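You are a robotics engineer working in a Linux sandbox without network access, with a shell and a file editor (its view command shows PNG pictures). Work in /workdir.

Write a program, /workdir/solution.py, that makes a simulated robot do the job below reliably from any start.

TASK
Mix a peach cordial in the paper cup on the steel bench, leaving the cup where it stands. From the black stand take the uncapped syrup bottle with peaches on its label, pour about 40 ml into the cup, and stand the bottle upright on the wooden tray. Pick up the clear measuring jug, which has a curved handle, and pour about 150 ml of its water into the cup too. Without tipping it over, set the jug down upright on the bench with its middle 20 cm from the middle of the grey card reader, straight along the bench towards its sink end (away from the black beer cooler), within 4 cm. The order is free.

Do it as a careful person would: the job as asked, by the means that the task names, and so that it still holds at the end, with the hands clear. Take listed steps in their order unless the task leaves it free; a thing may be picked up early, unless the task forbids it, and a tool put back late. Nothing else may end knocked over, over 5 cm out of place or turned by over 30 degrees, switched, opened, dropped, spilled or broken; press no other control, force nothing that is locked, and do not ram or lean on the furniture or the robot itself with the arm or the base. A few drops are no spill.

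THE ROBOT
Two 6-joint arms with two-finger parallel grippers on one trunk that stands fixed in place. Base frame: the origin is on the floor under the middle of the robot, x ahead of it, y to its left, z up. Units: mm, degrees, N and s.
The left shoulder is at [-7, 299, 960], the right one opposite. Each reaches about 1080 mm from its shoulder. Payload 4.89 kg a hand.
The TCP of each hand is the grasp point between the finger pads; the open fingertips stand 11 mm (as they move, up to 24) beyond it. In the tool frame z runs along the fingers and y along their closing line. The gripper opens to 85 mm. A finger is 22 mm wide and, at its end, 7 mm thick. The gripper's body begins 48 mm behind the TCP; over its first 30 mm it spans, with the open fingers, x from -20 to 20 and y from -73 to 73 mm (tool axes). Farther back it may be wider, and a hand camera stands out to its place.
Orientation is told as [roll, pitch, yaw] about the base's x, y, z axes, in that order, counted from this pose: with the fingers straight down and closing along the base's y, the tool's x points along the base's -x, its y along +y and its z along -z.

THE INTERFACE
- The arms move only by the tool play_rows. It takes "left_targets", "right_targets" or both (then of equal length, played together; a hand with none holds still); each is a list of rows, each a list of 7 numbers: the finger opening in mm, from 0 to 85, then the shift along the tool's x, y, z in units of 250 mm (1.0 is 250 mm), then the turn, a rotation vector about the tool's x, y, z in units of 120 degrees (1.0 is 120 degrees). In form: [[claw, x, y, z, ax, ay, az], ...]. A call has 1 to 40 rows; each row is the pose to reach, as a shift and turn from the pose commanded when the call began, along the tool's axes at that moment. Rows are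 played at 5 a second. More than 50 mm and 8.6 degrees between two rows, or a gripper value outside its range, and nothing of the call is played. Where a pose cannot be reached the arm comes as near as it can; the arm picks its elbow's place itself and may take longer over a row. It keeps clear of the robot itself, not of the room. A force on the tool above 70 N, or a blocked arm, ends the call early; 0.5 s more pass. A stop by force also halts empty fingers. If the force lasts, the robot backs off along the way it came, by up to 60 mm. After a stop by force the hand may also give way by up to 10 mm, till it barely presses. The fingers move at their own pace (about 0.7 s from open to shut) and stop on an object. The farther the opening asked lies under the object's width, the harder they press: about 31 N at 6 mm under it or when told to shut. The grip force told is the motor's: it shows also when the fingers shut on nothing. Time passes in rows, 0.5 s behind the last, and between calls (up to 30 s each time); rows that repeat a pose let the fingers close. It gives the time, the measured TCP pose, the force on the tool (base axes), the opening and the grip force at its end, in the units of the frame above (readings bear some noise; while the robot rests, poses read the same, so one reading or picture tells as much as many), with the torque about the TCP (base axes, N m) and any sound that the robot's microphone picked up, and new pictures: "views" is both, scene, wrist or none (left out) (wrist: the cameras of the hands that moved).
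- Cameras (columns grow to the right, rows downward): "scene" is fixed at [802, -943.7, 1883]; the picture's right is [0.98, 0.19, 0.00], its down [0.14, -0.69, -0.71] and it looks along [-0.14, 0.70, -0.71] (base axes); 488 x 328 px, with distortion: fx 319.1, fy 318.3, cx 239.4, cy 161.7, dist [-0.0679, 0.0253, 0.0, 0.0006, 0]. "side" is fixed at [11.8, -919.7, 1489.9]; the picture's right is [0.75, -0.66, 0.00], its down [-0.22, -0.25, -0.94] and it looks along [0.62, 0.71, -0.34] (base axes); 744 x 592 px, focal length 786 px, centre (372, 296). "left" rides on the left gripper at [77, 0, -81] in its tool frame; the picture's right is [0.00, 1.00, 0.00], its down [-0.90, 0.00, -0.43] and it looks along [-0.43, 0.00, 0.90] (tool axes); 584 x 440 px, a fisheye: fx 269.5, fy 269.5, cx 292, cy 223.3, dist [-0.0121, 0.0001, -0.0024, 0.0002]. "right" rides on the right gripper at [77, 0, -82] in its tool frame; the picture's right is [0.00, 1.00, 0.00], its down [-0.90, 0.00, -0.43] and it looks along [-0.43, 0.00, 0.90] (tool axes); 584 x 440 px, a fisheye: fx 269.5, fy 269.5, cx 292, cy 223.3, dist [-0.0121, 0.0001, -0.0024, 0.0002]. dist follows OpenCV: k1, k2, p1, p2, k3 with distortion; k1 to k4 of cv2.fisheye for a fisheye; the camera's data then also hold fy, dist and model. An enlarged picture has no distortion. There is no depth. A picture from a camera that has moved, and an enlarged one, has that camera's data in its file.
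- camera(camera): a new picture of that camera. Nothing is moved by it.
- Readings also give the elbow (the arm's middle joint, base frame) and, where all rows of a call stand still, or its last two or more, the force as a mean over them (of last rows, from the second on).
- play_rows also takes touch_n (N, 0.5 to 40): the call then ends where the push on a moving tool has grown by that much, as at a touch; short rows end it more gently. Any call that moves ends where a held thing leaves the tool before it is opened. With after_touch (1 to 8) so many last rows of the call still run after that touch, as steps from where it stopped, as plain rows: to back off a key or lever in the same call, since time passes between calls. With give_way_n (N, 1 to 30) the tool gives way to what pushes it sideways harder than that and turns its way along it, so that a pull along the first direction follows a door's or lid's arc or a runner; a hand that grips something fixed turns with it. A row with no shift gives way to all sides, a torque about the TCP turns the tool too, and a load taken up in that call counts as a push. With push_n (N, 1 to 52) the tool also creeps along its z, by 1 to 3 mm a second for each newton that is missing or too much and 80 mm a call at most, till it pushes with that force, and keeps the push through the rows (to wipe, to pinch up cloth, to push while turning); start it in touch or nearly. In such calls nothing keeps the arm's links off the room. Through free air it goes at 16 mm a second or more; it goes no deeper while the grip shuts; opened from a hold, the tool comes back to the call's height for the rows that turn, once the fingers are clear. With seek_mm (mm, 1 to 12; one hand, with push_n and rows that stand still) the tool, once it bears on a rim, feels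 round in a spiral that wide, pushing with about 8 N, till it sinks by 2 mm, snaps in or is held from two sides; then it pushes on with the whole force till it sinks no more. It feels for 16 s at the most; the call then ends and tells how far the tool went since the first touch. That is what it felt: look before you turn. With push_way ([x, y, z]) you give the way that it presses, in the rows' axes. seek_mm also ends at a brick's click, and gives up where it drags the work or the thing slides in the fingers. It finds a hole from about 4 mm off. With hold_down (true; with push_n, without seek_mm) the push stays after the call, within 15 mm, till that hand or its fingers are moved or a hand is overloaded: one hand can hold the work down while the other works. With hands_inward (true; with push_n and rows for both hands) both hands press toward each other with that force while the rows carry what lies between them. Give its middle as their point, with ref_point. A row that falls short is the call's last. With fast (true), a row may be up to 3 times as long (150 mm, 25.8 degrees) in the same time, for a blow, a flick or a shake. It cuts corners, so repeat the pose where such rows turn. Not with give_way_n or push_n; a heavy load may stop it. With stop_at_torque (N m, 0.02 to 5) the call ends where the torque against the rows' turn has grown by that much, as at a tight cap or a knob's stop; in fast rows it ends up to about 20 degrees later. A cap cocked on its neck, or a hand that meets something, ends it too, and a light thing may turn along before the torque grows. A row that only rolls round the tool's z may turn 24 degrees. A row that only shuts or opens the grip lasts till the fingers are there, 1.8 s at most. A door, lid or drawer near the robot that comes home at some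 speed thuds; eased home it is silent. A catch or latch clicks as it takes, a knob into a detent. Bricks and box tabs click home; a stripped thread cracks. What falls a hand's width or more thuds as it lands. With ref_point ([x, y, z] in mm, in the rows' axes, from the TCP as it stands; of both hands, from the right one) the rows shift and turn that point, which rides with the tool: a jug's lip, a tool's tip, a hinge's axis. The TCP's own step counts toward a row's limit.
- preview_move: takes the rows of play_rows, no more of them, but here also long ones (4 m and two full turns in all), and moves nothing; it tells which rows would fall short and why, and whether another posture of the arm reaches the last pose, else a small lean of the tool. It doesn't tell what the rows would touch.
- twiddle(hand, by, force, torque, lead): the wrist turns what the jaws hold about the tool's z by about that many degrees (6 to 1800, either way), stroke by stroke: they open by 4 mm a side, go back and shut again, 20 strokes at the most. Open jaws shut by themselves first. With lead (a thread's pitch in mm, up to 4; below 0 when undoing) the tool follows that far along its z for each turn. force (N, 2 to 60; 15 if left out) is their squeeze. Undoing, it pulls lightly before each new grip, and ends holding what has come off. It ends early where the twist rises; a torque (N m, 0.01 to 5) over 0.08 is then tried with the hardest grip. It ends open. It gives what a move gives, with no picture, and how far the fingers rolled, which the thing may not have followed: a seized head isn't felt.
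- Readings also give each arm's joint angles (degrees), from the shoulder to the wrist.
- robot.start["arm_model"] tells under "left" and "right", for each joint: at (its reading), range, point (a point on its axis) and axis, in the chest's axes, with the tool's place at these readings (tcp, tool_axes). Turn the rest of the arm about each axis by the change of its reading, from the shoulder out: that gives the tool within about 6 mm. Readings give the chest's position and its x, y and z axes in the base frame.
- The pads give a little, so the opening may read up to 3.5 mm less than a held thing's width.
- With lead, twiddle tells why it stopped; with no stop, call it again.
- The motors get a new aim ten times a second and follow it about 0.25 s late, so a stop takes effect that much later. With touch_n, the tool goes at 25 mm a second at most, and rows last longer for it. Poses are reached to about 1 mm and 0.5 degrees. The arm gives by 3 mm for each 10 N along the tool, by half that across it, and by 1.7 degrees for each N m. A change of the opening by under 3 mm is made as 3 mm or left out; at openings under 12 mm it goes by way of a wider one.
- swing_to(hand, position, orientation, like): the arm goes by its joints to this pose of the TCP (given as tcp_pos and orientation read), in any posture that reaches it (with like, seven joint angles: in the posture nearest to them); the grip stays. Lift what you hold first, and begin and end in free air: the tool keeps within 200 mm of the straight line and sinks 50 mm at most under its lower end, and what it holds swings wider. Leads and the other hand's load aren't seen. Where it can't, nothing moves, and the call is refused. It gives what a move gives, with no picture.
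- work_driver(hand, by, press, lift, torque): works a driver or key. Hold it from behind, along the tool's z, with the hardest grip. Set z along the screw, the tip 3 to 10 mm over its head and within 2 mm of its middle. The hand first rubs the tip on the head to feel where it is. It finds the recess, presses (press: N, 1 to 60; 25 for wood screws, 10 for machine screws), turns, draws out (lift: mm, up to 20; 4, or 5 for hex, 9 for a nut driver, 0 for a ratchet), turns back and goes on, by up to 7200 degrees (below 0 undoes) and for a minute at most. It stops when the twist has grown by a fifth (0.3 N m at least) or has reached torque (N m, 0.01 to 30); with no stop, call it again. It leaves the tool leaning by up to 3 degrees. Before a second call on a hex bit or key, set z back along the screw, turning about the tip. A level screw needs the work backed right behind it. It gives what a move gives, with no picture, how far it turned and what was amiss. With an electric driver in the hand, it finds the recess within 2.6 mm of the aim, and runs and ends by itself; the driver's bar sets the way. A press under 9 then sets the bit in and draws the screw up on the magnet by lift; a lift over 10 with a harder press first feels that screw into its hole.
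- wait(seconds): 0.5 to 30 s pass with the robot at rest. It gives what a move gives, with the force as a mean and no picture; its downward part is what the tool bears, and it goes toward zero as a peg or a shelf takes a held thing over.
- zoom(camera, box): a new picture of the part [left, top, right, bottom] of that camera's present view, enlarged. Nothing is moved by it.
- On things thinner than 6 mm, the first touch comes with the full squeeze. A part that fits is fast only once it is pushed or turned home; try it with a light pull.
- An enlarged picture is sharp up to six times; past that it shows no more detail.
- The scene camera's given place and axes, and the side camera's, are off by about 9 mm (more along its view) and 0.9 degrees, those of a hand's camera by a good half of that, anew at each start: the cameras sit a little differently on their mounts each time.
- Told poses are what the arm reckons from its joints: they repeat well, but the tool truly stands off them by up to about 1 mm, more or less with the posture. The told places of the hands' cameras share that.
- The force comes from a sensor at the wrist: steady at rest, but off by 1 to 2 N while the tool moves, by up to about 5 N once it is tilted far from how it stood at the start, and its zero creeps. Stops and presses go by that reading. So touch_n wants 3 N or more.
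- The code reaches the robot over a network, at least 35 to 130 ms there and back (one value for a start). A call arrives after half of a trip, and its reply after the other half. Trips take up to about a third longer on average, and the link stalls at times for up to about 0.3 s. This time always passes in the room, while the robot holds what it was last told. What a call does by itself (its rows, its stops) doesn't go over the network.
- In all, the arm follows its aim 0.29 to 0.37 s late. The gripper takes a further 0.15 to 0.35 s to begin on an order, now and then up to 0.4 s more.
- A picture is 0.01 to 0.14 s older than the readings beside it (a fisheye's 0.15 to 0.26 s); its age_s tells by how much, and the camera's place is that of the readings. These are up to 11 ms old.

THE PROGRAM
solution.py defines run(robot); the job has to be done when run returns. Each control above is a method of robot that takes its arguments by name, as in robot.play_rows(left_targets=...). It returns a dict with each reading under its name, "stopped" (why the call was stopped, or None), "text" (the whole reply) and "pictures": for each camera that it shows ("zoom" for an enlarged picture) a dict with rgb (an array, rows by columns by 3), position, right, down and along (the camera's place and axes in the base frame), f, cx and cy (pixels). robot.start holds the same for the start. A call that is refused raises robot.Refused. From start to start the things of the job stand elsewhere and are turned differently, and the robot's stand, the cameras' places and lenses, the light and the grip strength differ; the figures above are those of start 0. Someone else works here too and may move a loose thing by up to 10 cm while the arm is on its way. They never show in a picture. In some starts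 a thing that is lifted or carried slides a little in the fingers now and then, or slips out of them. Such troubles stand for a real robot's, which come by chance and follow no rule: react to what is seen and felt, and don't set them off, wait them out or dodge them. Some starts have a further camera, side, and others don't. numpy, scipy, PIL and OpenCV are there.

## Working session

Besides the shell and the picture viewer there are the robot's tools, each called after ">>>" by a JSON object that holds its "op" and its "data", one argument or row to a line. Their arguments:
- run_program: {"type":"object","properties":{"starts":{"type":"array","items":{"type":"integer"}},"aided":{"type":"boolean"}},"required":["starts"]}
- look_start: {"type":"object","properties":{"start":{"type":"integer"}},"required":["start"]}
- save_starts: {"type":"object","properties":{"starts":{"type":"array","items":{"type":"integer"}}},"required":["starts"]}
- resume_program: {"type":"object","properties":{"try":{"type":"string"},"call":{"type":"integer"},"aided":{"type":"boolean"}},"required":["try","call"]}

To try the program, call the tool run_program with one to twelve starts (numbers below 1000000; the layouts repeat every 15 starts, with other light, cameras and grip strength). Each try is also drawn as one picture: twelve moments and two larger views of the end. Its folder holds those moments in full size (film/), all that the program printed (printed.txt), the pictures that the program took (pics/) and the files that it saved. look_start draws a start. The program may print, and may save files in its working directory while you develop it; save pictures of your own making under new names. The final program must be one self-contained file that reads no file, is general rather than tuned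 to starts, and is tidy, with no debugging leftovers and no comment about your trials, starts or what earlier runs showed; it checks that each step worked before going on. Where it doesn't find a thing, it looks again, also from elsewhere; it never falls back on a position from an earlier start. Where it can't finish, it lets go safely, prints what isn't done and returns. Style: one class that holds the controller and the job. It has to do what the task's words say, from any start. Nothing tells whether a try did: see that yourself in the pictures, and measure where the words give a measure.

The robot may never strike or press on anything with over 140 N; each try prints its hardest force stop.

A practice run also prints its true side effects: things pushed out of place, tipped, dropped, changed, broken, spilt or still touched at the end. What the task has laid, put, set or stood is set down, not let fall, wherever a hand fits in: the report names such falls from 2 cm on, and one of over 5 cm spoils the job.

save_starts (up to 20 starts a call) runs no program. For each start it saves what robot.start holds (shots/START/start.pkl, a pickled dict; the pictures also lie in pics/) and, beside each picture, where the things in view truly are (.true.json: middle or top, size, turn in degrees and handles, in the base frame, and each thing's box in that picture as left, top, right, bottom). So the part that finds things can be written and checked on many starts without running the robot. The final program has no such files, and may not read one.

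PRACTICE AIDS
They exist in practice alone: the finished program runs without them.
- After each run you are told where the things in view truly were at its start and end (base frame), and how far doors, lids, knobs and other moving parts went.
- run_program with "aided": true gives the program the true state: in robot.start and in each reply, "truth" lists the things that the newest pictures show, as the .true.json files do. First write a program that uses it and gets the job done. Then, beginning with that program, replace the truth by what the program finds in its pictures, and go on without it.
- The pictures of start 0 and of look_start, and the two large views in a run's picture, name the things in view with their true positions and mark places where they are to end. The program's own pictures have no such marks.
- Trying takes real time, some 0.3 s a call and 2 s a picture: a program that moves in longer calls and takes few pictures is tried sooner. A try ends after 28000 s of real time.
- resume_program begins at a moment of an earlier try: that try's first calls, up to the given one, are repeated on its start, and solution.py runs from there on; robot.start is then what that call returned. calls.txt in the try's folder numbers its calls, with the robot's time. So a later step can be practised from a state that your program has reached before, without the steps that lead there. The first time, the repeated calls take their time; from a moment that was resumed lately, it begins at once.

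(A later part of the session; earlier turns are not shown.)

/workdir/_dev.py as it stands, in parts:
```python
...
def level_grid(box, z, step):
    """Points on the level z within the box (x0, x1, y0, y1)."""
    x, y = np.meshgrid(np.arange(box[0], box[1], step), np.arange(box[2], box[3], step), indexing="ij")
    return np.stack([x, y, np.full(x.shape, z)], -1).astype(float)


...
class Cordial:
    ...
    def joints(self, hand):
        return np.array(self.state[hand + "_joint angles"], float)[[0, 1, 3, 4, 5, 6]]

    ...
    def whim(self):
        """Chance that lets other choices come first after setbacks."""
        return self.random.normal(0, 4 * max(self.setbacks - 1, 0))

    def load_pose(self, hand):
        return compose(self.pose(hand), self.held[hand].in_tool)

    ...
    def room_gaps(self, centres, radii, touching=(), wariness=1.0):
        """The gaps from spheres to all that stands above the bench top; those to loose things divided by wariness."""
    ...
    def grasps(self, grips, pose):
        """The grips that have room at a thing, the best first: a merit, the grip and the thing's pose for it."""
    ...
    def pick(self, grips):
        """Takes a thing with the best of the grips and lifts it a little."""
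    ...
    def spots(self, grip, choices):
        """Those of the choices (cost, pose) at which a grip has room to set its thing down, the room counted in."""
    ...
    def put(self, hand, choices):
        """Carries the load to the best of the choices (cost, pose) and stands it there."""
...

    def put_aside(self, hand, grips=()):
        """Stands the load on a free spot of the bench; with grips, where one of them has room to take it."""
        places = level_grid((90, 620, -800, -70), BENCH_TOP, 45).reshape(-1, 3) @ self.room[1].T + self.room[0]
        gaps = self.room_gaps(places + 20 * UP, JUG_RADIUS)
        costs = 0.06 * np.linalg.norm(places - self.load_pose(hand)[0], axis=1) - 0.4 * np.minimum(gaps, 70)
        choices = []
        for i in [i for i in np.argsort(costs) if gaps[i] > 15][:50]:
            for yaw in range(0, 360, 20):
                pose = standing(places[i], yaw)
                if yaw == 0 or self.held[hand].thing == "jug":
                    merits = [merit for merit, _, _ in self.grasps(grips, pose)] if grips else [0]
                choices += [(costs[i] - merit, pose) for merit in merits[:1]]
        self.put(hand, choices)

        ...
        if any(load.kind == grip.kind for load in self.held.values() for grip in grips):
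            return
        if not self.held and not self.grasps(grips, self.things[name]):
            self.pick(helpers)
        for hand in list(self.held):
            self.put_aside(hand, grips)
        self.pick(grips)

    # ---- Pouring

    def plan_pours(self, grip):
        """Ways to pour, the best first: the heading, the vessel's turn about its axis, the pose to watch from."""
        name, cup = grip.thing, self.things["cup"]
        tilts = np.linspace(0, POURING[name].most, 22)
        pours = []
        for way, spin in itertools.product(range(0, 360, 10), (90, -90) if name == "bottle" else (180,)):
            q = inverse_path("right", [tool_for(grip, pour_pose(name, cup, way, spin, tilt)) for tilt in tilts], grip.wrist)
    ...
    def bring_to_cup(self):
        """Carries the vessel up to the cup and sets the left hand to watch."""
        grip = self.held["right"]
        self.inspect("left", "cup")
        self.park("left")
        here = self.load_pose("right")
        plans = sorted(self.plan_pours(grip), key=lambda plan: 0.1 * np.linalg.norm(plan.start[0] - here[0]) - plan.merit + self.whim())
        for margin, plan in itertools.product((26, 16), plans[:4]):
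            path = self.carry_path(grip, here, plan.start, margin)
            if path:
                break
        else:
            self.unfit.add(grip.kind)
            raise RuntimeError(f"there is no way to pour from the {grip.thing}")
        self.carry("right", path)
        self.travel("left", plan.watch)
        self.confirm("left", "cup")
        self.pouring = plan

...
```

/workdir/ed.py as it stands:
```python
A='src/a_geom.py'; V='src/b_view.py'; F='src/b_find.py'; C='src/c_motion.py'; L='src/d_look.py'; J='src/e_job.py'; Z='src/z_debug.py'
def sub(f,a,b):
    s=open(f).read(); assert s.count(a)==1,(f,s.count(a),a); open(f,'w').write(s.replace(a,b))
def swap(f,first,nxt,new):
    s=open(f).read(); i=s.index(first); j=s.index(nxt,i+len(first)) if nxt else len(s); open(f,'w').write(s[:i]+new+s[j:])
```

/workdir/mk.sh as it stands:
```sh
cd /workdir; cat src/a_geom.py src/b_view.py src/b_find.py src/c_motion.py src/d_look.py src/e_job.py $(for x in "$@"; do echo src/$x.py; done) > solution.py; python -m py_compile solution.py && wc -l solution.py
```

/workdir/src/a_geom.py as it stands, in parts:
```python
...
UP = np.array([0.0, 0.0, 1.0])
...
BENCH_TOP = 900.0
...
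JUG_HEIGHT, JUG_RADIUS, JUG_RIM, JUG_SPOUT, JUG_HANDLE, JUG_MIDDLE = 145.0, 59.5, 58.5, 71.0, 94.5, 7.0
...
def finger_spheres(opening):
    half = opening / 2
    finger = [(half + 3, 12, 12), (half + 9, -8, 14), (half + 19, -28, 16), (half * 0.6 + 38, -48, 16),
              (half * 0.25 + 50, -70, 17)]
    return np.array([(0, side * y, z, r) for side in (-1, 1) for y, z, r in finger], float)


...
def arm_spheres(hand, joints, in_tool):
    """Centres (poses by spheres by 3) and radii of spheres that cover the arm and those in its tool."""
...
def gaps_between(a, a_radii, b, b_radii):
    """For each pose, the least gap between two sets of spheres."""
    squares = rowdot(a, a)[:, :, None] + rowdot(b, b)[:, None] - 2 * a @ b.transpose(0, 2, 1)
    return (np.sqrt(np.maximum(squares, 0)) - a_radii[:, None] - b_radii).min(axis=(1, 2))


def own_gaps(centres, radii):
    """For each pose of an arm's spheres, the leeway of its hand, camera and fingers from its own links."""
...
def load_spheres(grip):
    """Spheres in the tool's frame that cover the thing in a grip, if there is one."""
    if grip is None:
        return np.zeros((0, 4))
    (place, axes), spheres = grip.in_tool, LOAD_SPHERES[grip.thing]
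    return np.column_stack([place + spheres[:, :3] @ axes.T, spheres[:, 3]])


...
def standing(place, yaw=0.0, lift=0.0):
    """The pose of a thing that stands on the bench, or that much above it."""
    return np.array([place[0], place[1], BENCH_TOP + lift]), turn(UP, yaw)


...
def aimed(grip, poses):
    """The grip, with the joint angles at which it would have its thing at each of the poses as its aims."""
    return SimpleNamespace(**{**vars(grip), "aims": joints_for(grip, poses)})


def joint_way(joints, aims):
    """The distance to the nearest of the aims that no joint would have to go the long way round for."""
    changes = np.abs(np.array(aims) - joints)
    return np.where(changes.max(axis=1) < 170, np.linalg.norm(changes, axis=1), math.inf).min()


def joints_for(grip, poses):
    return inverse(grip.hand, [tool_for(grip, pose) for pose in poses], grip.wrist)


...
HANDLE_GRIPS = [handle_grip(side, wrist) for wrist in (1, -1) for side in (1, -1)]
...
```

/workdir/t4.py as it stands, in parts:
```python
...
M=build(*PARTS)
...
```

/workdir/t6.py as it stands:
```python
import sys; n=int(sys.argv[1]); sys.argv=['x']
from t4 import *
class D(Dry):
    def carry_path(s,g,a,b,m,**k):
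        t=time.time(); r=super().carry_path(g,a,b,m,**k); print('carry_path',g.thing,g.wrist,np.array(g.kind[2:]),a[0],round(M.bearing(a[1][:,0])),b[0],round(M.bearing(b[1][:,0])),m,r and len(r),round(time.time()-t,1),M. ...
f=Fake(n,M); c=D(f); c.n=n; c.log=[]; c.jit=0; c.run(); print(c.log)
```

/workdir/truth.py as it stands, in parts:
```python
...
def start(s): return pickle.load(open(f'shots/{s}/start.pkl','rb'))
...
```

```bash
cd /workdir && python - <<'E'
from ed import *
sub(A,"changes.max(axis=1) < 170","changes.max(axis=1) < 140")
E
export OMP_NUM_THREADS=1; timeout 500 python t6.py 13 2>&1 | tail -30
```

```text
carry_path bottle 1 [ 0.9  0.  -0.5] [766. 431. 930.] 40 [545.  75. 930.] 0 26 47 0.3 [[-1.0, 15.0, 92.0, 161.0, 123.0, 22.0], [34.0, -1.0, 110.0, 165.0, 119.0, 18.0]]
carry_path bottle -1 [ 1.   0.  -0.1] [545.  75. 930.] 60 [484.2 265.5 930. ] 80 26 16 0.2 [[21.0, 14.0, 101.0, 15.0, -52.0, -6.0], [36.0, 31.0, 77.0, 7.0, -47.0, -8.0]]
carry_path bottle -1 [ 1.   0.  -0.1] [484.2 265.5 930. ] 80 [ 926. -366.  939.] 20 26 78 3.4 [[36.0, 31.0, 77.0, 7.0, -47.0, -8.0], [-15.0, 38.0, 65.0, 3.0, -56.0, -6.0]]
carry_path jug -1 [ 0.   0.9 -0.5] [ 641.7 -245.3  930. ] -89 [ 545. -330.  930.] -60 26 10 0.2 [[-9.0, 6.0, 108.0, -6.0, -81.0, -5.0], [-38.0, 10.0, 109.0, -28.0, -37.0, -51.0]]
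carry_path jug 1 [ 0.  -0.9 -0.5] [ 545. -330.  930.] -60 [535.9 348.4 930. ] 120 26 None 21.9 [[-2.0, 40.0, 60.0, 44.0, 117.0, -17.0], [62.0, 56.0, 57.0, 168.0, 117.0, -163.0]]
carry_path jug 1 [ 0.  -0.9 -0.5] [ 545. -330.  930.] -60 [554.6 357.1 930. ] 110 26 None 20.6 [[-2.0, 40.0, 60.0, 44.0, 117.0, -17.0], [63.0, 64.0, 40.0, 155.0, 126.0, -155.0]]
carry_path jug 1 [ 0.  -0.9 -0.5] [ 545. -330.  930.] -60 [519.  336.6 930. ] 130 26 None 23.6 [[-2.0, 40.0, 60.0, 44.0, 117.0, -17.0], [61.0, 49.0, 70.0, 177.0, 108.0, -169.0]]
carry_path jug 1 [ 0.  -0.9 -0.5] [ 545. -330.  930.] -60 [535.9 348.4 930. ] 120 16 None 22.9 [[-2.0, 40.0, 60.0, 44.0, 117.0, -17.0], [62.0, 56.0, 57.0, 168.0, 117.0, -163.0]]
carry_path jug 1 [ 0.  -0.9 -0.5] [ 545. -330.  930.] -60 [554.6 357.1 930. ] 110 16 None 21.7 [[-2.0, 40.0, 60.0, 44.0, 117.0, -17.0], [63.0, 64.0, 40.0, 155.0, 126.0, -155.0]]
carry_path jug 1 [ 0.  -0.9 -0.5] [ 545. -330.  930.] -60 [519.  336.6 930. ] 130 16 None 25.3 [[-2.0, 40.0, 60.0, 44.0, 117.0, -17.0], [61.0, 49.0, 70.0, 177.0, 108.0, -169.0]]
add water: there is no way to pour from the jug
carry_path jug 1 [ 0.  -0.9 -0.5] [ 545. -330.  930.] -60 [635. -60. 930.] 80 26 None 25.3 [[-2.0, 40.0, 60.0, 44.0, 117.0, -17.0], [40.0, 34.0, 96.0, 178.0, 131.0, -149.0]]
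carry_path jug 1 [ 0.  -0.9 -0.5] [ 545. -330.  930.] -60 [635. -15. 930.] 80 26 None 26.6 [[-2.0, 40.0, 60.0, 44.0, 117.0, -17.0], [43.0, 38.0, 89.0, 173.0, 134.0, -146.0]]
carry_path jug 1 [ 0.  -0.9 -0.5] [ 545. -330.  930.] -60 [590. -15. 930.] 80 26 None 26.8 [[-2.0, 40.0, 60.0, 44.0, 117.0, -17.0], [46.0, 35.0, 94.0, 173.0, 136.0, -144.0]]
carry_path jug 1 [ 0.  -0.9 -0.5] [ 545. -330.  930.] -60 [635. -60. 930.] 80 16 None 28.6 [[-2.0, 40.0, 60.0, 44.0, 117.0, -17.0], [40.0, 34.0, 96.0, 178.0, 131.0, -149.0]]
carry_path jug 1 [ 0.  -0.9 -0.5] [ 545. -330.  930.] -60 [635. -15. 930.] 80 16 None 26.6 [[-2.0, 40.0, 60.0, 44.0, 117.0, -17.0], [43.0, 38.0, 89.0, 173.0, 134.0, -146.0]]
carry_path jug 1 [ 0.  -0.9 -0.5] [ 545. -330.  930.] -60 [590. -15. 930.] 80 16 None 27.8 [[-2.0, 40.0, 60.0, 44.0, 117.0, -17.0], [46.0, 35.0, 94.0, 173.0, 136.0, -144.0]]
add water: there is no way to set the jug down
carry_path jug 1 [ 0.  -0.9 -0.5] [ 545. -330.  930.] -60 [635. -60. 930.] 80 26 None 24.6 [[-2.0, 40.0, 60.0, 44.0, 117.0, -17.0], [40.0, 34.0, 96.0, 178.0, 131.0, -149.0]]
carry_path jug 1 [ 0.  -0.9 -0.5] [ 545. -330.  930.] -60 [590. -60. 930.] 80 26 None 25.1 [[-2.0, 40.0, 60.0, 44.0, 117.0, -17.0], [43.0, 31.0, 101.0, 178.0, 134.0, -147.0]]
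carry_path jug 1 [ 0.  -0.9 -0.5] [ 545. -330.  930.] -60 [ 680. -240.  930.] 60 26 None 23.0 [[-2.0, 40.0, 60.0, 44.0, 117.0, -17.0], [25.0, 32.0, 99.0, 176.0, 135.0, -145.0]]
carry_path jug 1 [ 0.  -0.9 -0.5] [ 545. -330.  930.] -60 [635. -60. 930.] 80 16 None 27.9 [[-2.0, 40.0, 60.0, 44.0, 117.0, -17.0], [40.0, 34.0, 96.0, 178.0, 131.0, -149.0]]
carry_path jug 1 [ 0.  -0.9 -0.5] [ 545. -330.  930.] -60 [590. -60. 930.] 80 16 None 31.4 [[-2.0, 40.0, 60.0, 44.0, 117.0, -17.0], [43.0, 31.0, 101.0, 178.0, 134.0, -147.0]]
carry_path jug 1 [ 0.  -0.9 -0.5] [ 545. -330.  930.] -60 [ 680. -240.  930.] 60 16 None 25.9 [[-2.0, 40.0, 60.0, 44.0, 117.0, -17.0], [25.0, 32.0, 99.0, 176.0, 135.0, -145.0]]
add water: there is no way to set the jug down
carry_path jug 1 [ 0.  -0.9 -0.5] [ 545. -330.  930.] -60 [635. -60. 930.] 80 26 None 25.2 [[-2.0, 40.0, 60.0, 44.0, 117.0, -17.0], [40.0, 34.0, 96.0, 178.0, 131.0, -149.0]]
```

```bash
cd /workdir && cat > t5.py <<'E'
from t4 import *
g=M.HANDLE_GRIPS[1]
for g in M.HANDLE_GRIPS:
  print(g.kind)
  for yaw in range(-180,180,15):
    P=M.standing((620,-150),yaw,30)
    q=M.joints_for(g,[P])
    if np.isnan(q).any(): print(yaw,'nan'); continue
    c,r=M.arm_spheres('right',q,np.vstack([M.finger_spheres(17),M.load_spheres(g)]))
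    hand,fing=len(M.LINK_SPHERES),len(M.LINK_SPHERES)+len(M.HAND_SPHERES)
    G=lambda part,links:M.gaps_between(c[:,part],r[part],c[:,:links],r[:links])[0].round()
    print(yaw,q[0].round(),M.own_gaps(c,r).round(),G(slice(hand,fing),13),G(slice(fing-3,fing),hand-3),G(slice(fing,None),hand-3))
E
OMP_NUM_THREADS=1 python t5.py
```

```text
('jug', 1, np.float64(1.922962686383564e-16), np.float64(0.8660254037844387), np.float64(-0.49999999999999994))
-180 [ 35.  30.  78.  63. 135. -36.] [38.] 136.0 7.0 85.0
-165 [ 35.  22.  94.  85. 144. -54.] [6.] 173.0 -10.0 74.0
-150 [ 34.  15. 109. 118. 150. -82.] [34.] 206.0 21.0 40.0
-135 [  30.   14.  121.  159.  147. -118.] [8.] 180.0 63.0 26.0
-120 [  24.   14.  127.  187.  135. -145.] [56.] 145.0 61.0 51.0
-105 [  16.   13.  132.  201.  116. -163.] [138.] 123.0 70.0 93.0
-90 nan
-75 nan
-60 [ -8.  16. 128. 197.  58. 159.] [130.] 115.0 99.0 160.0
-45 [-10.  18. 121. 184.  45. 144.] [150.] 135.0 107.0 159.0
-30 [-11.  21. 113. 164.  35. 125.] [179.] 164.0 115.0 154.0
-15 [ -9.  23. 103. 136.  30. 101.] [211.] 196.0 125.0 150.0
0 [ -7.  28.  90. 105.  31.  76.] [231.] 216.0 134.0 148.0
15 [-4. 35. 74. 79. 35. 56.] [235.] 220.0 129.0 148.0
30 [-0. 43. 57. 59. 42. 41.] [227.] 212.0 121.0 148.0
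45 [ 4. 52. 40. 43. 49. 30.] [217.] 202.0 114.0 147.0
60 [ 8. 61. 21. 29. 58. 21.] [194.] 187.0 108.0 119.0
75 nan
90 nan
105 nan
120 nan
135 [ 28.  57.  29.  27. 105.  -9.] [85.] 70.0 48.0 86.0
150 [ 31.  48.  46.  38. 115. -16.] [96.] 81.0 37.0 99.0
165 [ 33.  39.  62.  49. 125. -24.] [75.] 103.0 25.0 91.0
('jug', 1, np.float64(1.922962686383564e-16), np.float64(-0.8660254037844387), np.float64(-0.49999999999999994))
-180 [-10.   4. 121. 108.  31.  71.] [230.] 215.0 136.0 147.0
-165 [-11.  11. 107.  81.  39.  46.] [235.] 220.0 124.0 148.0
-150 [-10.  19.  93.  65.  48.  31.] [230.] 215.0 115.0 147.0
-135 [-8. 28. 80. 54. 58. 21.] [224.] 209.0 107.0 145.0
-120 [-5. 37. 66. 45. 68. 13.] [203.] 188.0 100.0 142.0
-105 [-1. 45. 51. 37. 78.  7.] [165.] 150.0 92.0 139.0
-90 [ 3. 53. 35. 29. 87.  1.] [127.] 112.0 84.0 129.0
-75 [ 7. 63. 16. 20. 97. -4.] [89.] 74.0 61.0 103.0
-60 nan
-45 nan
-30 nan
-15 [ 23.  61.  22.  36. 133. -32.] [28.] 94.0 2.0 64.0
0 [ 27.  52.  42.  55. 140. -44.] [12.] 138.0 -7.0 77.0
15 [ 30.  44.  59.  79. 147. -61.] [14.] 181.0 -5.0 53.0
30 [ 33.  38.  75. 108. 150. -84.] [-3.] 213.0 23.0 21.0
45 [  35.   34.   87.  139.  148. -110.] [-54.] 200.0 59.0 -4.0
60 [  35.   32.   97.  165.  142. -133.] [-21.] 173.0 59.0 12.0
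75 [  34.   28.  106.  183.  131. -150.] [46.] 150.0 63.0 46.0
90 [  31.   24.  115.  195.  117. -163.] [130.] 132.0 70.0 87.0
105 nan
120 nan
135 [  8.  11. 134. 200.  59. 160.] [127.] 112.0 99.0 160.0
150 [ -0.   7. 135. 183.  41. 139.] [151.] 136.0 109.0 158.0
165 [ -7.   3. 132. 148.  31. 106.] [198.] 183.0 123.0 150.0
('jug', -1, np.float64(1.922962686383564e-16), np.float64(0.8660254037844387), np.float64(-0.49999999999999994))
-180 [  35.   57.   51.  244. -135.  144.] [-80.] -52.0 -52.0 -9.0
-165 [  35.   49.   64.  262. -144.  126.] [-61.] -23.0 -43.0 4.0
-150 nan
-135 [  30.   29.   85.  -43. -147.   62.] [16.] 97.0 -4.0 52.0
-120 [  24.   18.   96.  -21. -135.   35.] [41.] 126.0 8.0 94.0
-105 [  16.   10.  104.  -10. -116.   17.] [127.] 139.0 51.0 111.0
-90 [  6.   7. 107.  -6. -96.   3.] [153.] 138.0 77.0 131.0
-75 [ -2.   9. 105.  -7. -75.  -9.] [147.] 132.0 94.0 140.0
-60 [ -8.  15.  99. -13. -58. -21.] [137.] 122.0 108.0 145.0
-45 [-10.  23.  89. -23. -45. -36.] [122.] 107.0 118.0 148.0
-30 [-11.  34.  75. -41. -35. -55.] [99.] 84.0 129.0 148.0
-15 nan
0 nan
15 [  -4.   69.   25.  244.  -35. -124.] [89.] 74.0 115.0 100.0
30 nan
45 nan
60 nan
75 nan
90 nan
105 nan
120 nan
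135 nan
150 nan
165 [  33.   66.   34.  229. -125.  156.] [-104.] -22.0 -22.0 -30.0
('jug', -1, np.float64(1.922962686383564e-16), np.float64(-0.8660254037844387), np.float64(-0.49999999999999994))
-180 nan
-165 [ -11.   38.   86.  267.  -39. -134.] [72.] 57.0 111.0 156.0
-150 [ -10.   45.   76.  253.  -48. -149.] [83.] 68.0 105.0 160.0
-135 [  -8.   52.   63.  241.  -58. -159.] [92.] 77.0 99.0 142.0
-120 [  -5.   61.   47.  230.  -68. -167.] [100.] 85.0 91.0 101.0
-105 nan
-90 nan
-75 nan
-60 nan
-45 nan
-30 nan
-15 nan
0 nan
15 nan
30 nan
45 nan
60 [  35.   46.   54.  -45. -142.   47.] [8.] 95.0 -9.0 85.0
75 [  34.   34.   72.  -26. -131.   30.] [62.] 119.0 19.0 88.0
90 [  31.   24.   86.  -14. -117.   17.] [126.] 133.0 51.0 99.0
105 [ 26.  16.  96.  -8. -99.   5.] [150.] 135.0 73.0 122.0
120 [ 18.  10. 103.  -7. -79.  -6.] [148.] 133.0 91.0 138.0
135 [  8.   9. 106. -11. -59. -20.] [140.] 125.0 107.0 145.0
150 [ -0.  13. 104. -23. -41. -41.] [123.] 108.0 122.0 148.0
165 [ -7.  22.  98. -46. -31. -74.] [93.] 78.0 135.0 147.0
```

```bash
cd /workdir && python - <<'E'
from ed import *
swap(A,"def joint_way(","def joints_for(",'''def joint_way(joints, aims):
    """The distance to the nearest of the aims that takes neither a folded wrist nor a joint's long way round."""
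    q = np.radians(np.vstack([joints, aims]))
    from_fold = np.arctan2(np.sin(q[:, 3] - q[:, 1] - q[:, 2]) * np.sin(q[:, 4]), -np.cos(q[:, 4])) % math.tau
    changes = np.abs(np.degrees(np.column_stack([q[1:] - q[0], from_fold[1:] - from_fold[0]])))
    return np.where(changes.max(axis=1) < 170, np.linalg.norm(changes[:, :6], axis=1), math.inf).min()


''')
sub(J,'''        plans = sorted(self.plan_pours(grip), key=lambda plan: 0.1 * np.linalg.norm(plan.start[0] - here[0]) - plan.merit + self.whim())
''','''        plans = [plan for plan in self.plan_pours(grip)
                 if joint_way(self.joints("right"), joints_for(grip, [plan.start])) < math.inf]
        plans.sort(key=lambda plan: 0.1 * np.linalg.norm(plan.start[0] - here[0]) - plan.merit + self.whim())
''')
E
export OMP_NUM_THREADS=1; timeout 300 python t6.py 13 2>&1 | tail -30
```

```text
carry_path bottle 1 [ 0.9  0.  -0.5] [766. 431. 930.] 40 [545.  75. 930.] 0 26 47 0.4 [[-1.0, 15.0, 92.0, 161.0, 123.0, 22.0], [34.0, -1.0, 110.0, 165.0, 119.0, 18.0]]
carry_path bottle -1 [ 1.   0.  -0.1] [545.  75. 930.] 60 [484.2 265.5 930. ] 80 26 16 0.2 [[21.0, 14.0, 101.0, 15.0, -52.0, -6.0], [36.0, 31.0, 77.0, 7.0, -47.0, -8.0]]
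carry_path bottle -1 [ 1.   0.  -0.1] [484.2 265.5 930. ] 80 [ 926. -366.  939.] 20 26 60 4.2 [[36.0, 31.0, 77.0, 7.0, -47.0, -8.0], [-15.0, 38.0, 65.0, 3.0, -56.0, -6.0]]
add water: there is no way to set the jug down
add water: there is no way to set the jug down
add water: there is no way to set the jug down
add water: there is no way to set the jug down
carry_path jug -1 [ 0.   0.9 -0.5] [ 641.7 -245.3  930. ] -89 [ 590. -195.  930.] -80 26 6 0.2 [[-9.0, 6.0, 108.0, -6.0, -81.0, -5.0], [-7.0, 2.0, 113.0, -6.0, -75.0, -9.0]]
add water: there is no way to set the jug down
add water: there is no way to set the jug down
add water: there is no way to set the jug down
add water: there is no way to set the jug down
carry_path jug -1 [ 0.   0.9 -0.5] [ 590. -195.  930.] -80 [ 545. -105.  930.] -60 26 8 0.2 [[-7.0, 2.0, 113.0, -6.0, -75.0, -9.0], [-2.0, 6.0, 109.0, -9.0, -63.0, -17.0]]
add water: there is no way to set the jug down
carry_path jug -1 [ 0.   0.9 -0.5] [ 545. -105.  930.] -60 [ 545. -105.  930.] -60 26 2 0.2 [[-2.0, 6.0, 109.0, -9.0, -63.0, -17.0], [-2.0, 6.0, 109.0, -9.0, -63.0, -17.0]]
Not done: add water, stand jug by reader, clear hands
['carry47z30', 'put bottle [545.  75.] 0 room 76', 'carry16z30', 'way 350,90', 'carry60z120', 'put bottle [ 926. -366.] 20 room 46', 'put jug [ 590. -195.] -80 room 66', 'put jug [ 545. -105.] -60 room 66', 'put jug [ 545. -105.] -60 room 66']
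```

```bash
cd /workdir && python - <<'E'
from ed import *
swap(J,"    def put_aside(","    # ---- Pouring",'''    def spare_places(self, name, grips=()):
        """Choices (cost, pose) to stand a thing on a free spot of the bench; with grips, where one has room for it."""
        here = self.things[name] if name in self.things else self.load_pose(*self.held)
        places = level_grid((90, 620, -800, -70), BENCH_TOP, 45).reshape(-1, 3) @ self.room[1].T + self.room[0]
        gaps = self.room_gaps(places + 20 * UP, JUG_RADIUS, touching=(name,))
        costs = 0.06 * np.linalg.norm(places - here[0], axis=1) - 0.4 * np.minimum(gaps, 70)
        choices = []
        for i in [i for i in np.argsort(costs) if gaps[i] > 15][:50]:
            for yaw in range(0, 360, 20):
                pose = standing(places[i], yaw)
                if yaw == 0 or name == "jug":
                    merits = [merit for merit, _, _ in self.grasps(grips, pose)] if grips else [0]
                choices += [(costs[i] - merit, pose) for merit in merits[:1]]
        return choices

    def put_aside(self, hand, grips=()):
        """Stands the load on the bench, if it can be where one of the grips has room for it."""
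        name = self.held[hand].thing
        anywhere = [(cost + 100, pose) for cost, pose in self.spare_places(name)]
        self.put(hand, anywhere + (self.spare_places(name, grips) if grips else []))

    def fetch(self, grips, helpers, aims, moves=2):
        """Gets a thing into one of the grips, to be taken to one of the poses that aims(grip) gives.

        Where none of these grips has room at the thing, the helpers move it first, so many times at the most.
        """
        name = grips[0].thing
        grips = [grip for grip in grips if grip.kind not in self.unfit] or grips
        grips = [aimed(grip, poses) for grip, poses in zip(grips, map(aims, grips)) if poses]
        if not grips:
            raise RuntimeError(f"there is no room for the {name} where it should go")
        for hand, load in list(self.held.items()):
            if any(load.kind == grip.kind and joint_way(self.joints(hand), grip.aims) < math.inf for grip in grips):
                return
            self.put_aside(hand, grips)
        if moves and not self.grasps(grips, self.things[name]):
            choices = self.spare_places(name, grips)
            self.fetch(helpers, helpers, lambda helper: [pose for _, pose in self.spots(helper, choices)], moves - 1)
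            self.put(helpers[0].hand, choices)
        self.pick(grips)

''')
E
export OMP_NUM_THREADS=1; time timeout 500 python t6.py 13 2>&1 | tail -30
```

```text
carry_path bottle 1 [ 0.9  0.  -0.5] [766. 431. 930.] 40 [545.  75. 930.] 0 26 45 0.3 [[-1.0, 15.0, 92.0, 161.0, 123.0, 22.0], [34.0, -1.0, 110.0, 165.0, 119.0, 18.0]]
carry_path bottle -1 [ 1.   0.  -0.1] [545.  75. 930.] 60 [484.2 265.5 930. ] 80 26 16 0.2 [[21.0, 14.0, 101.0, 15.0, -52.0, -6.0], [36.0, 31.0, 77.0, 7.0, -47.0, -8.0]]
carry_path bottle -1 [ 1.   0.  -0.1] [484.2 265.5 930. ] 80 [ 926. -366.  939.] 20 26 58 4.6 [[36.0, 31.0, 77.0, 7.0, -47.0, -8.0], [-15.0, 38.0, 65.0, 3.0, -56.0, -6.0]]
carry_path jug -1 [ 0.   0.9 -0.5] [ 641.7 -245.3  930. ] -89 [ 635. -240.  930.] -60 26 9 0.2 [[-9.0, 6.0, 108.0, -6.0, -81.0, -5.0], [-19.0, 17.0, 97.0, -18.0, -49.0, -30.0]]
carry_path jug 1 [ 0.   0.9 -0.5] [ 635. -240.  930.] -60 [ 500. -240.  930.] 80 26 36 0.2 [[-19.0, 15.0, 127.0, 191.0, 49.0, 150.0], [9.0, 38.0, 63.0, 43.0, 74.0, 10.0]]
carry_path jug -1 [ 0.  -0.9 -0.5] [ 500. -240.  930.] 80 [478.5 266.5 930. ] 170 26 35 0.2 [[32.0, 11.0, 104.0, -13.0, -126.0, 24.0], [46.0, 33.0, 72.0, -20.0, -61.0, -19.0]]
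carry_path jug -1 [ 0.  -0.9 -0.5] [478.5 266.5 930. ] 170 [770.4 -44.5 930. ] 140 26 33 0.2 [[46.0, 33.0, 72.0, -20.0, -61.0, -19.0], [15.0, 33.0, 72.0, -20.0, -60.0, -19.0]]
Done: 41 ml of syrup and 168 ml of water.
['carry45z30', 'put bottle [545.  75.] 0 room 76', 'carry16z30', 'way 350,90', 'carry58z120', 'put bottle [ 926. -366.] 20 room 46', 'carry9z30', 'put jug [ 635. -240.] -60 room 66', 'carry36z30', 'put jug [ 500. -240.] 80 room 44', 'carry35z30', 'way 350,180', 'carry33z30', 'put jug [770. -44.] 140 room 51']
real	0m26.347s
user	0m25.608s
sys	0m0.585s
```

```bash
cd /workdir && export OMP_NUM_THREADS=1; (timeout 550 python t4.py 0 0 1 2 3 4 5 6 > v/dry_a.txt 2>&1 &) ; timeout 550 python t4.py 0 7 8 9 10 11 12 14 > v/dry_b.txt 2>&1; sleep 20; cat v/dry_a.txt v/dry_b.txt; sh mk.sh z_debug
```

```text
== 0
Done: 41 ml of syrup and 168 ml of water.
    757 rows 14 s carry25z30 | put bottle [500. 160.] 0 room 83 | way 330,90 | carry67z90 | put bottle [ 960. -475.] 0 room 46 | carry46z30 | way 150,180 | carry52z30 | put jug [ 694. -283.] -50 room 56
== 1
Done: 41 ml of syrup and 168 ml of water.
    684 rows 13 s carry25z30 | put bottle [860.  25.] 0 room 120 | way 150,-90 | carry39z90 | put bottle [ 926. -500.] 20 room 46 | carry35z30 | way 120,180 | carry25z30 | put jug [ 578. -258.] -50 room 51
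== 2
Done: 41 ml of syrup and 168 ml of water.
    709 rows 17 s carry18z30 | put bottle [635. 260.] 20 room 76 | way 280,90 | carry60z90 | put bottle [ 998. -336.] -20 room 47 | carry35z30 | way 180,180 | carry32z30 | put jug [ 581. -267.] -20 room 51
== 3
Done: 41 ml of syrup and 168 ml of water.
    703 rows 16 s carry16z30 | put bottle [725. 210.] 20 room 73 | way 150,-90 | carry61z90 | put bottle [ 987. -404.] 10 room 46 | carry44z30 | way 350,180 | carry43z30 | put jug [ 683. -255.] 140 room 51
== 4
Done: 41 ml of syrup and 168 ml of water.
    840 rows 19 s carry25z30 | put bottle [500. 160.] 0 room 83 | way 350,90 | carry60z90 | put bottle [ 960. -475.] 20 room 47 | carry10z30 | put jug [ 680. -335.] 60 room 47 | carry45z30 | way 300,180 | carry50z30 | put jug [ 946. -177.] 60 room 19
== 5
Done: 41 ml of syrup and 168 ml of water.
    690 rows 15 s carry15z30 | put bottle [770. 160.] 20 room 64 | way 170,-90 | carry49z90 | put bottle [ 966. -410.] 30 room 49 | carry39z30 | way 10,180 | carry39z30 | put jug [ 570. -238.] 160 room 43
== 6
Done: 41 ml of syrup and 168 ml of water.
    689 rows 17 s carry18z30 | put bottle [860. 110.] 20 room 64 | carry33z60 | way 320,90 | carry71z90 | put bottle [ 917. -541.] -20 room 51 | carry21z30 | way 30,180 | carry30z30 | put jug [ 704. -211.] 180 room 66
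== 7
Done: 41 ml of syrup and 168 ml of water.
    683 rows 16 s carry16z30 | put bottle [725. 110.] 0 room 130 | carry17z30 | way 190,-90 | carry56z90 | put bottle [ 960. -525.] 20 room 47 | carry38z30 | way 30,180 | carry33z30 | put jug [ 833. -191.] 180 room 48
== 8
Done: 41 ml of syrup and 168 ml of water.
    752 rows 20 s carry24z30 | put bottle [765.  70.] 0 room 132 | carry19z30 | way 160,-90 | carry39z90 | put bottle [ 925. -469.] 30 room 48 | carry42z30 | way 330,180 | carry62z30 | put jug [605. -36.] 90 room 11
== 9
Done: 41 ml of syrup and 168 ml of water.
    767 rows 19 s carry47z30 | put bottle [500.  25.] -20 room 96 | carry12z30 | way 10,90 | carry62z90 | put bottle [ 934. -456.] 30 room 52 | carry56z60 | way 180,180 | carry46z90 | put jug [ 734. -145.] -60 room 19
== 10
Done: 41 ml of syrup and 168 ml of water.
    644 rows 21 s carry17z30 | put bottle [530. 210.] 0 room 78 | carry13z30 | way 160,-90 | carry39z90 | put bottle [ 838. -360.] 30 room 43 | carry39z30 | way 350,180 | carry40z30 | put jug [685. -59.] 140 room 51
== 11
Done: 41 ml of syrup and 168 ml of water.
    707 rows 16 s carry16z30 | put bottle [815. 160.] 20 room 72 | carry9z30 | way 180,-90 | carry48z90 | put bottle [ 960. -475.] 30 room 49 | carry51z30 | way 120,180 | carry57z30 | put jug [ 627. -422.] -70 room 44
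== 12
Done: 41 ml of syrup and 168 ml of water.
    670 rows 15 s carry27z30 | put bottle [860. -25.] 0 room 101 | way 140,-90 | carry43z120 | put bottle [ 884. -513.] 10 room 46 | carry33z30 | way 120,180 | carry22z30 | put jug [ 587. -253.] -50 room 54
== 14
Done: 41 ml of syrup and 168 ml of water.
    654 rows 20 s carry16z30 | put bottle [675. 210.] 20 room 62 | carry20z30 | way 290,90 | carry67z90 | put bottle [ 910. -425.] -20 room 47 | carry40z30 | way 50,180 | carry32z30 | put jug [ 492. -278.] -150 room 58
1747 solution.py
```

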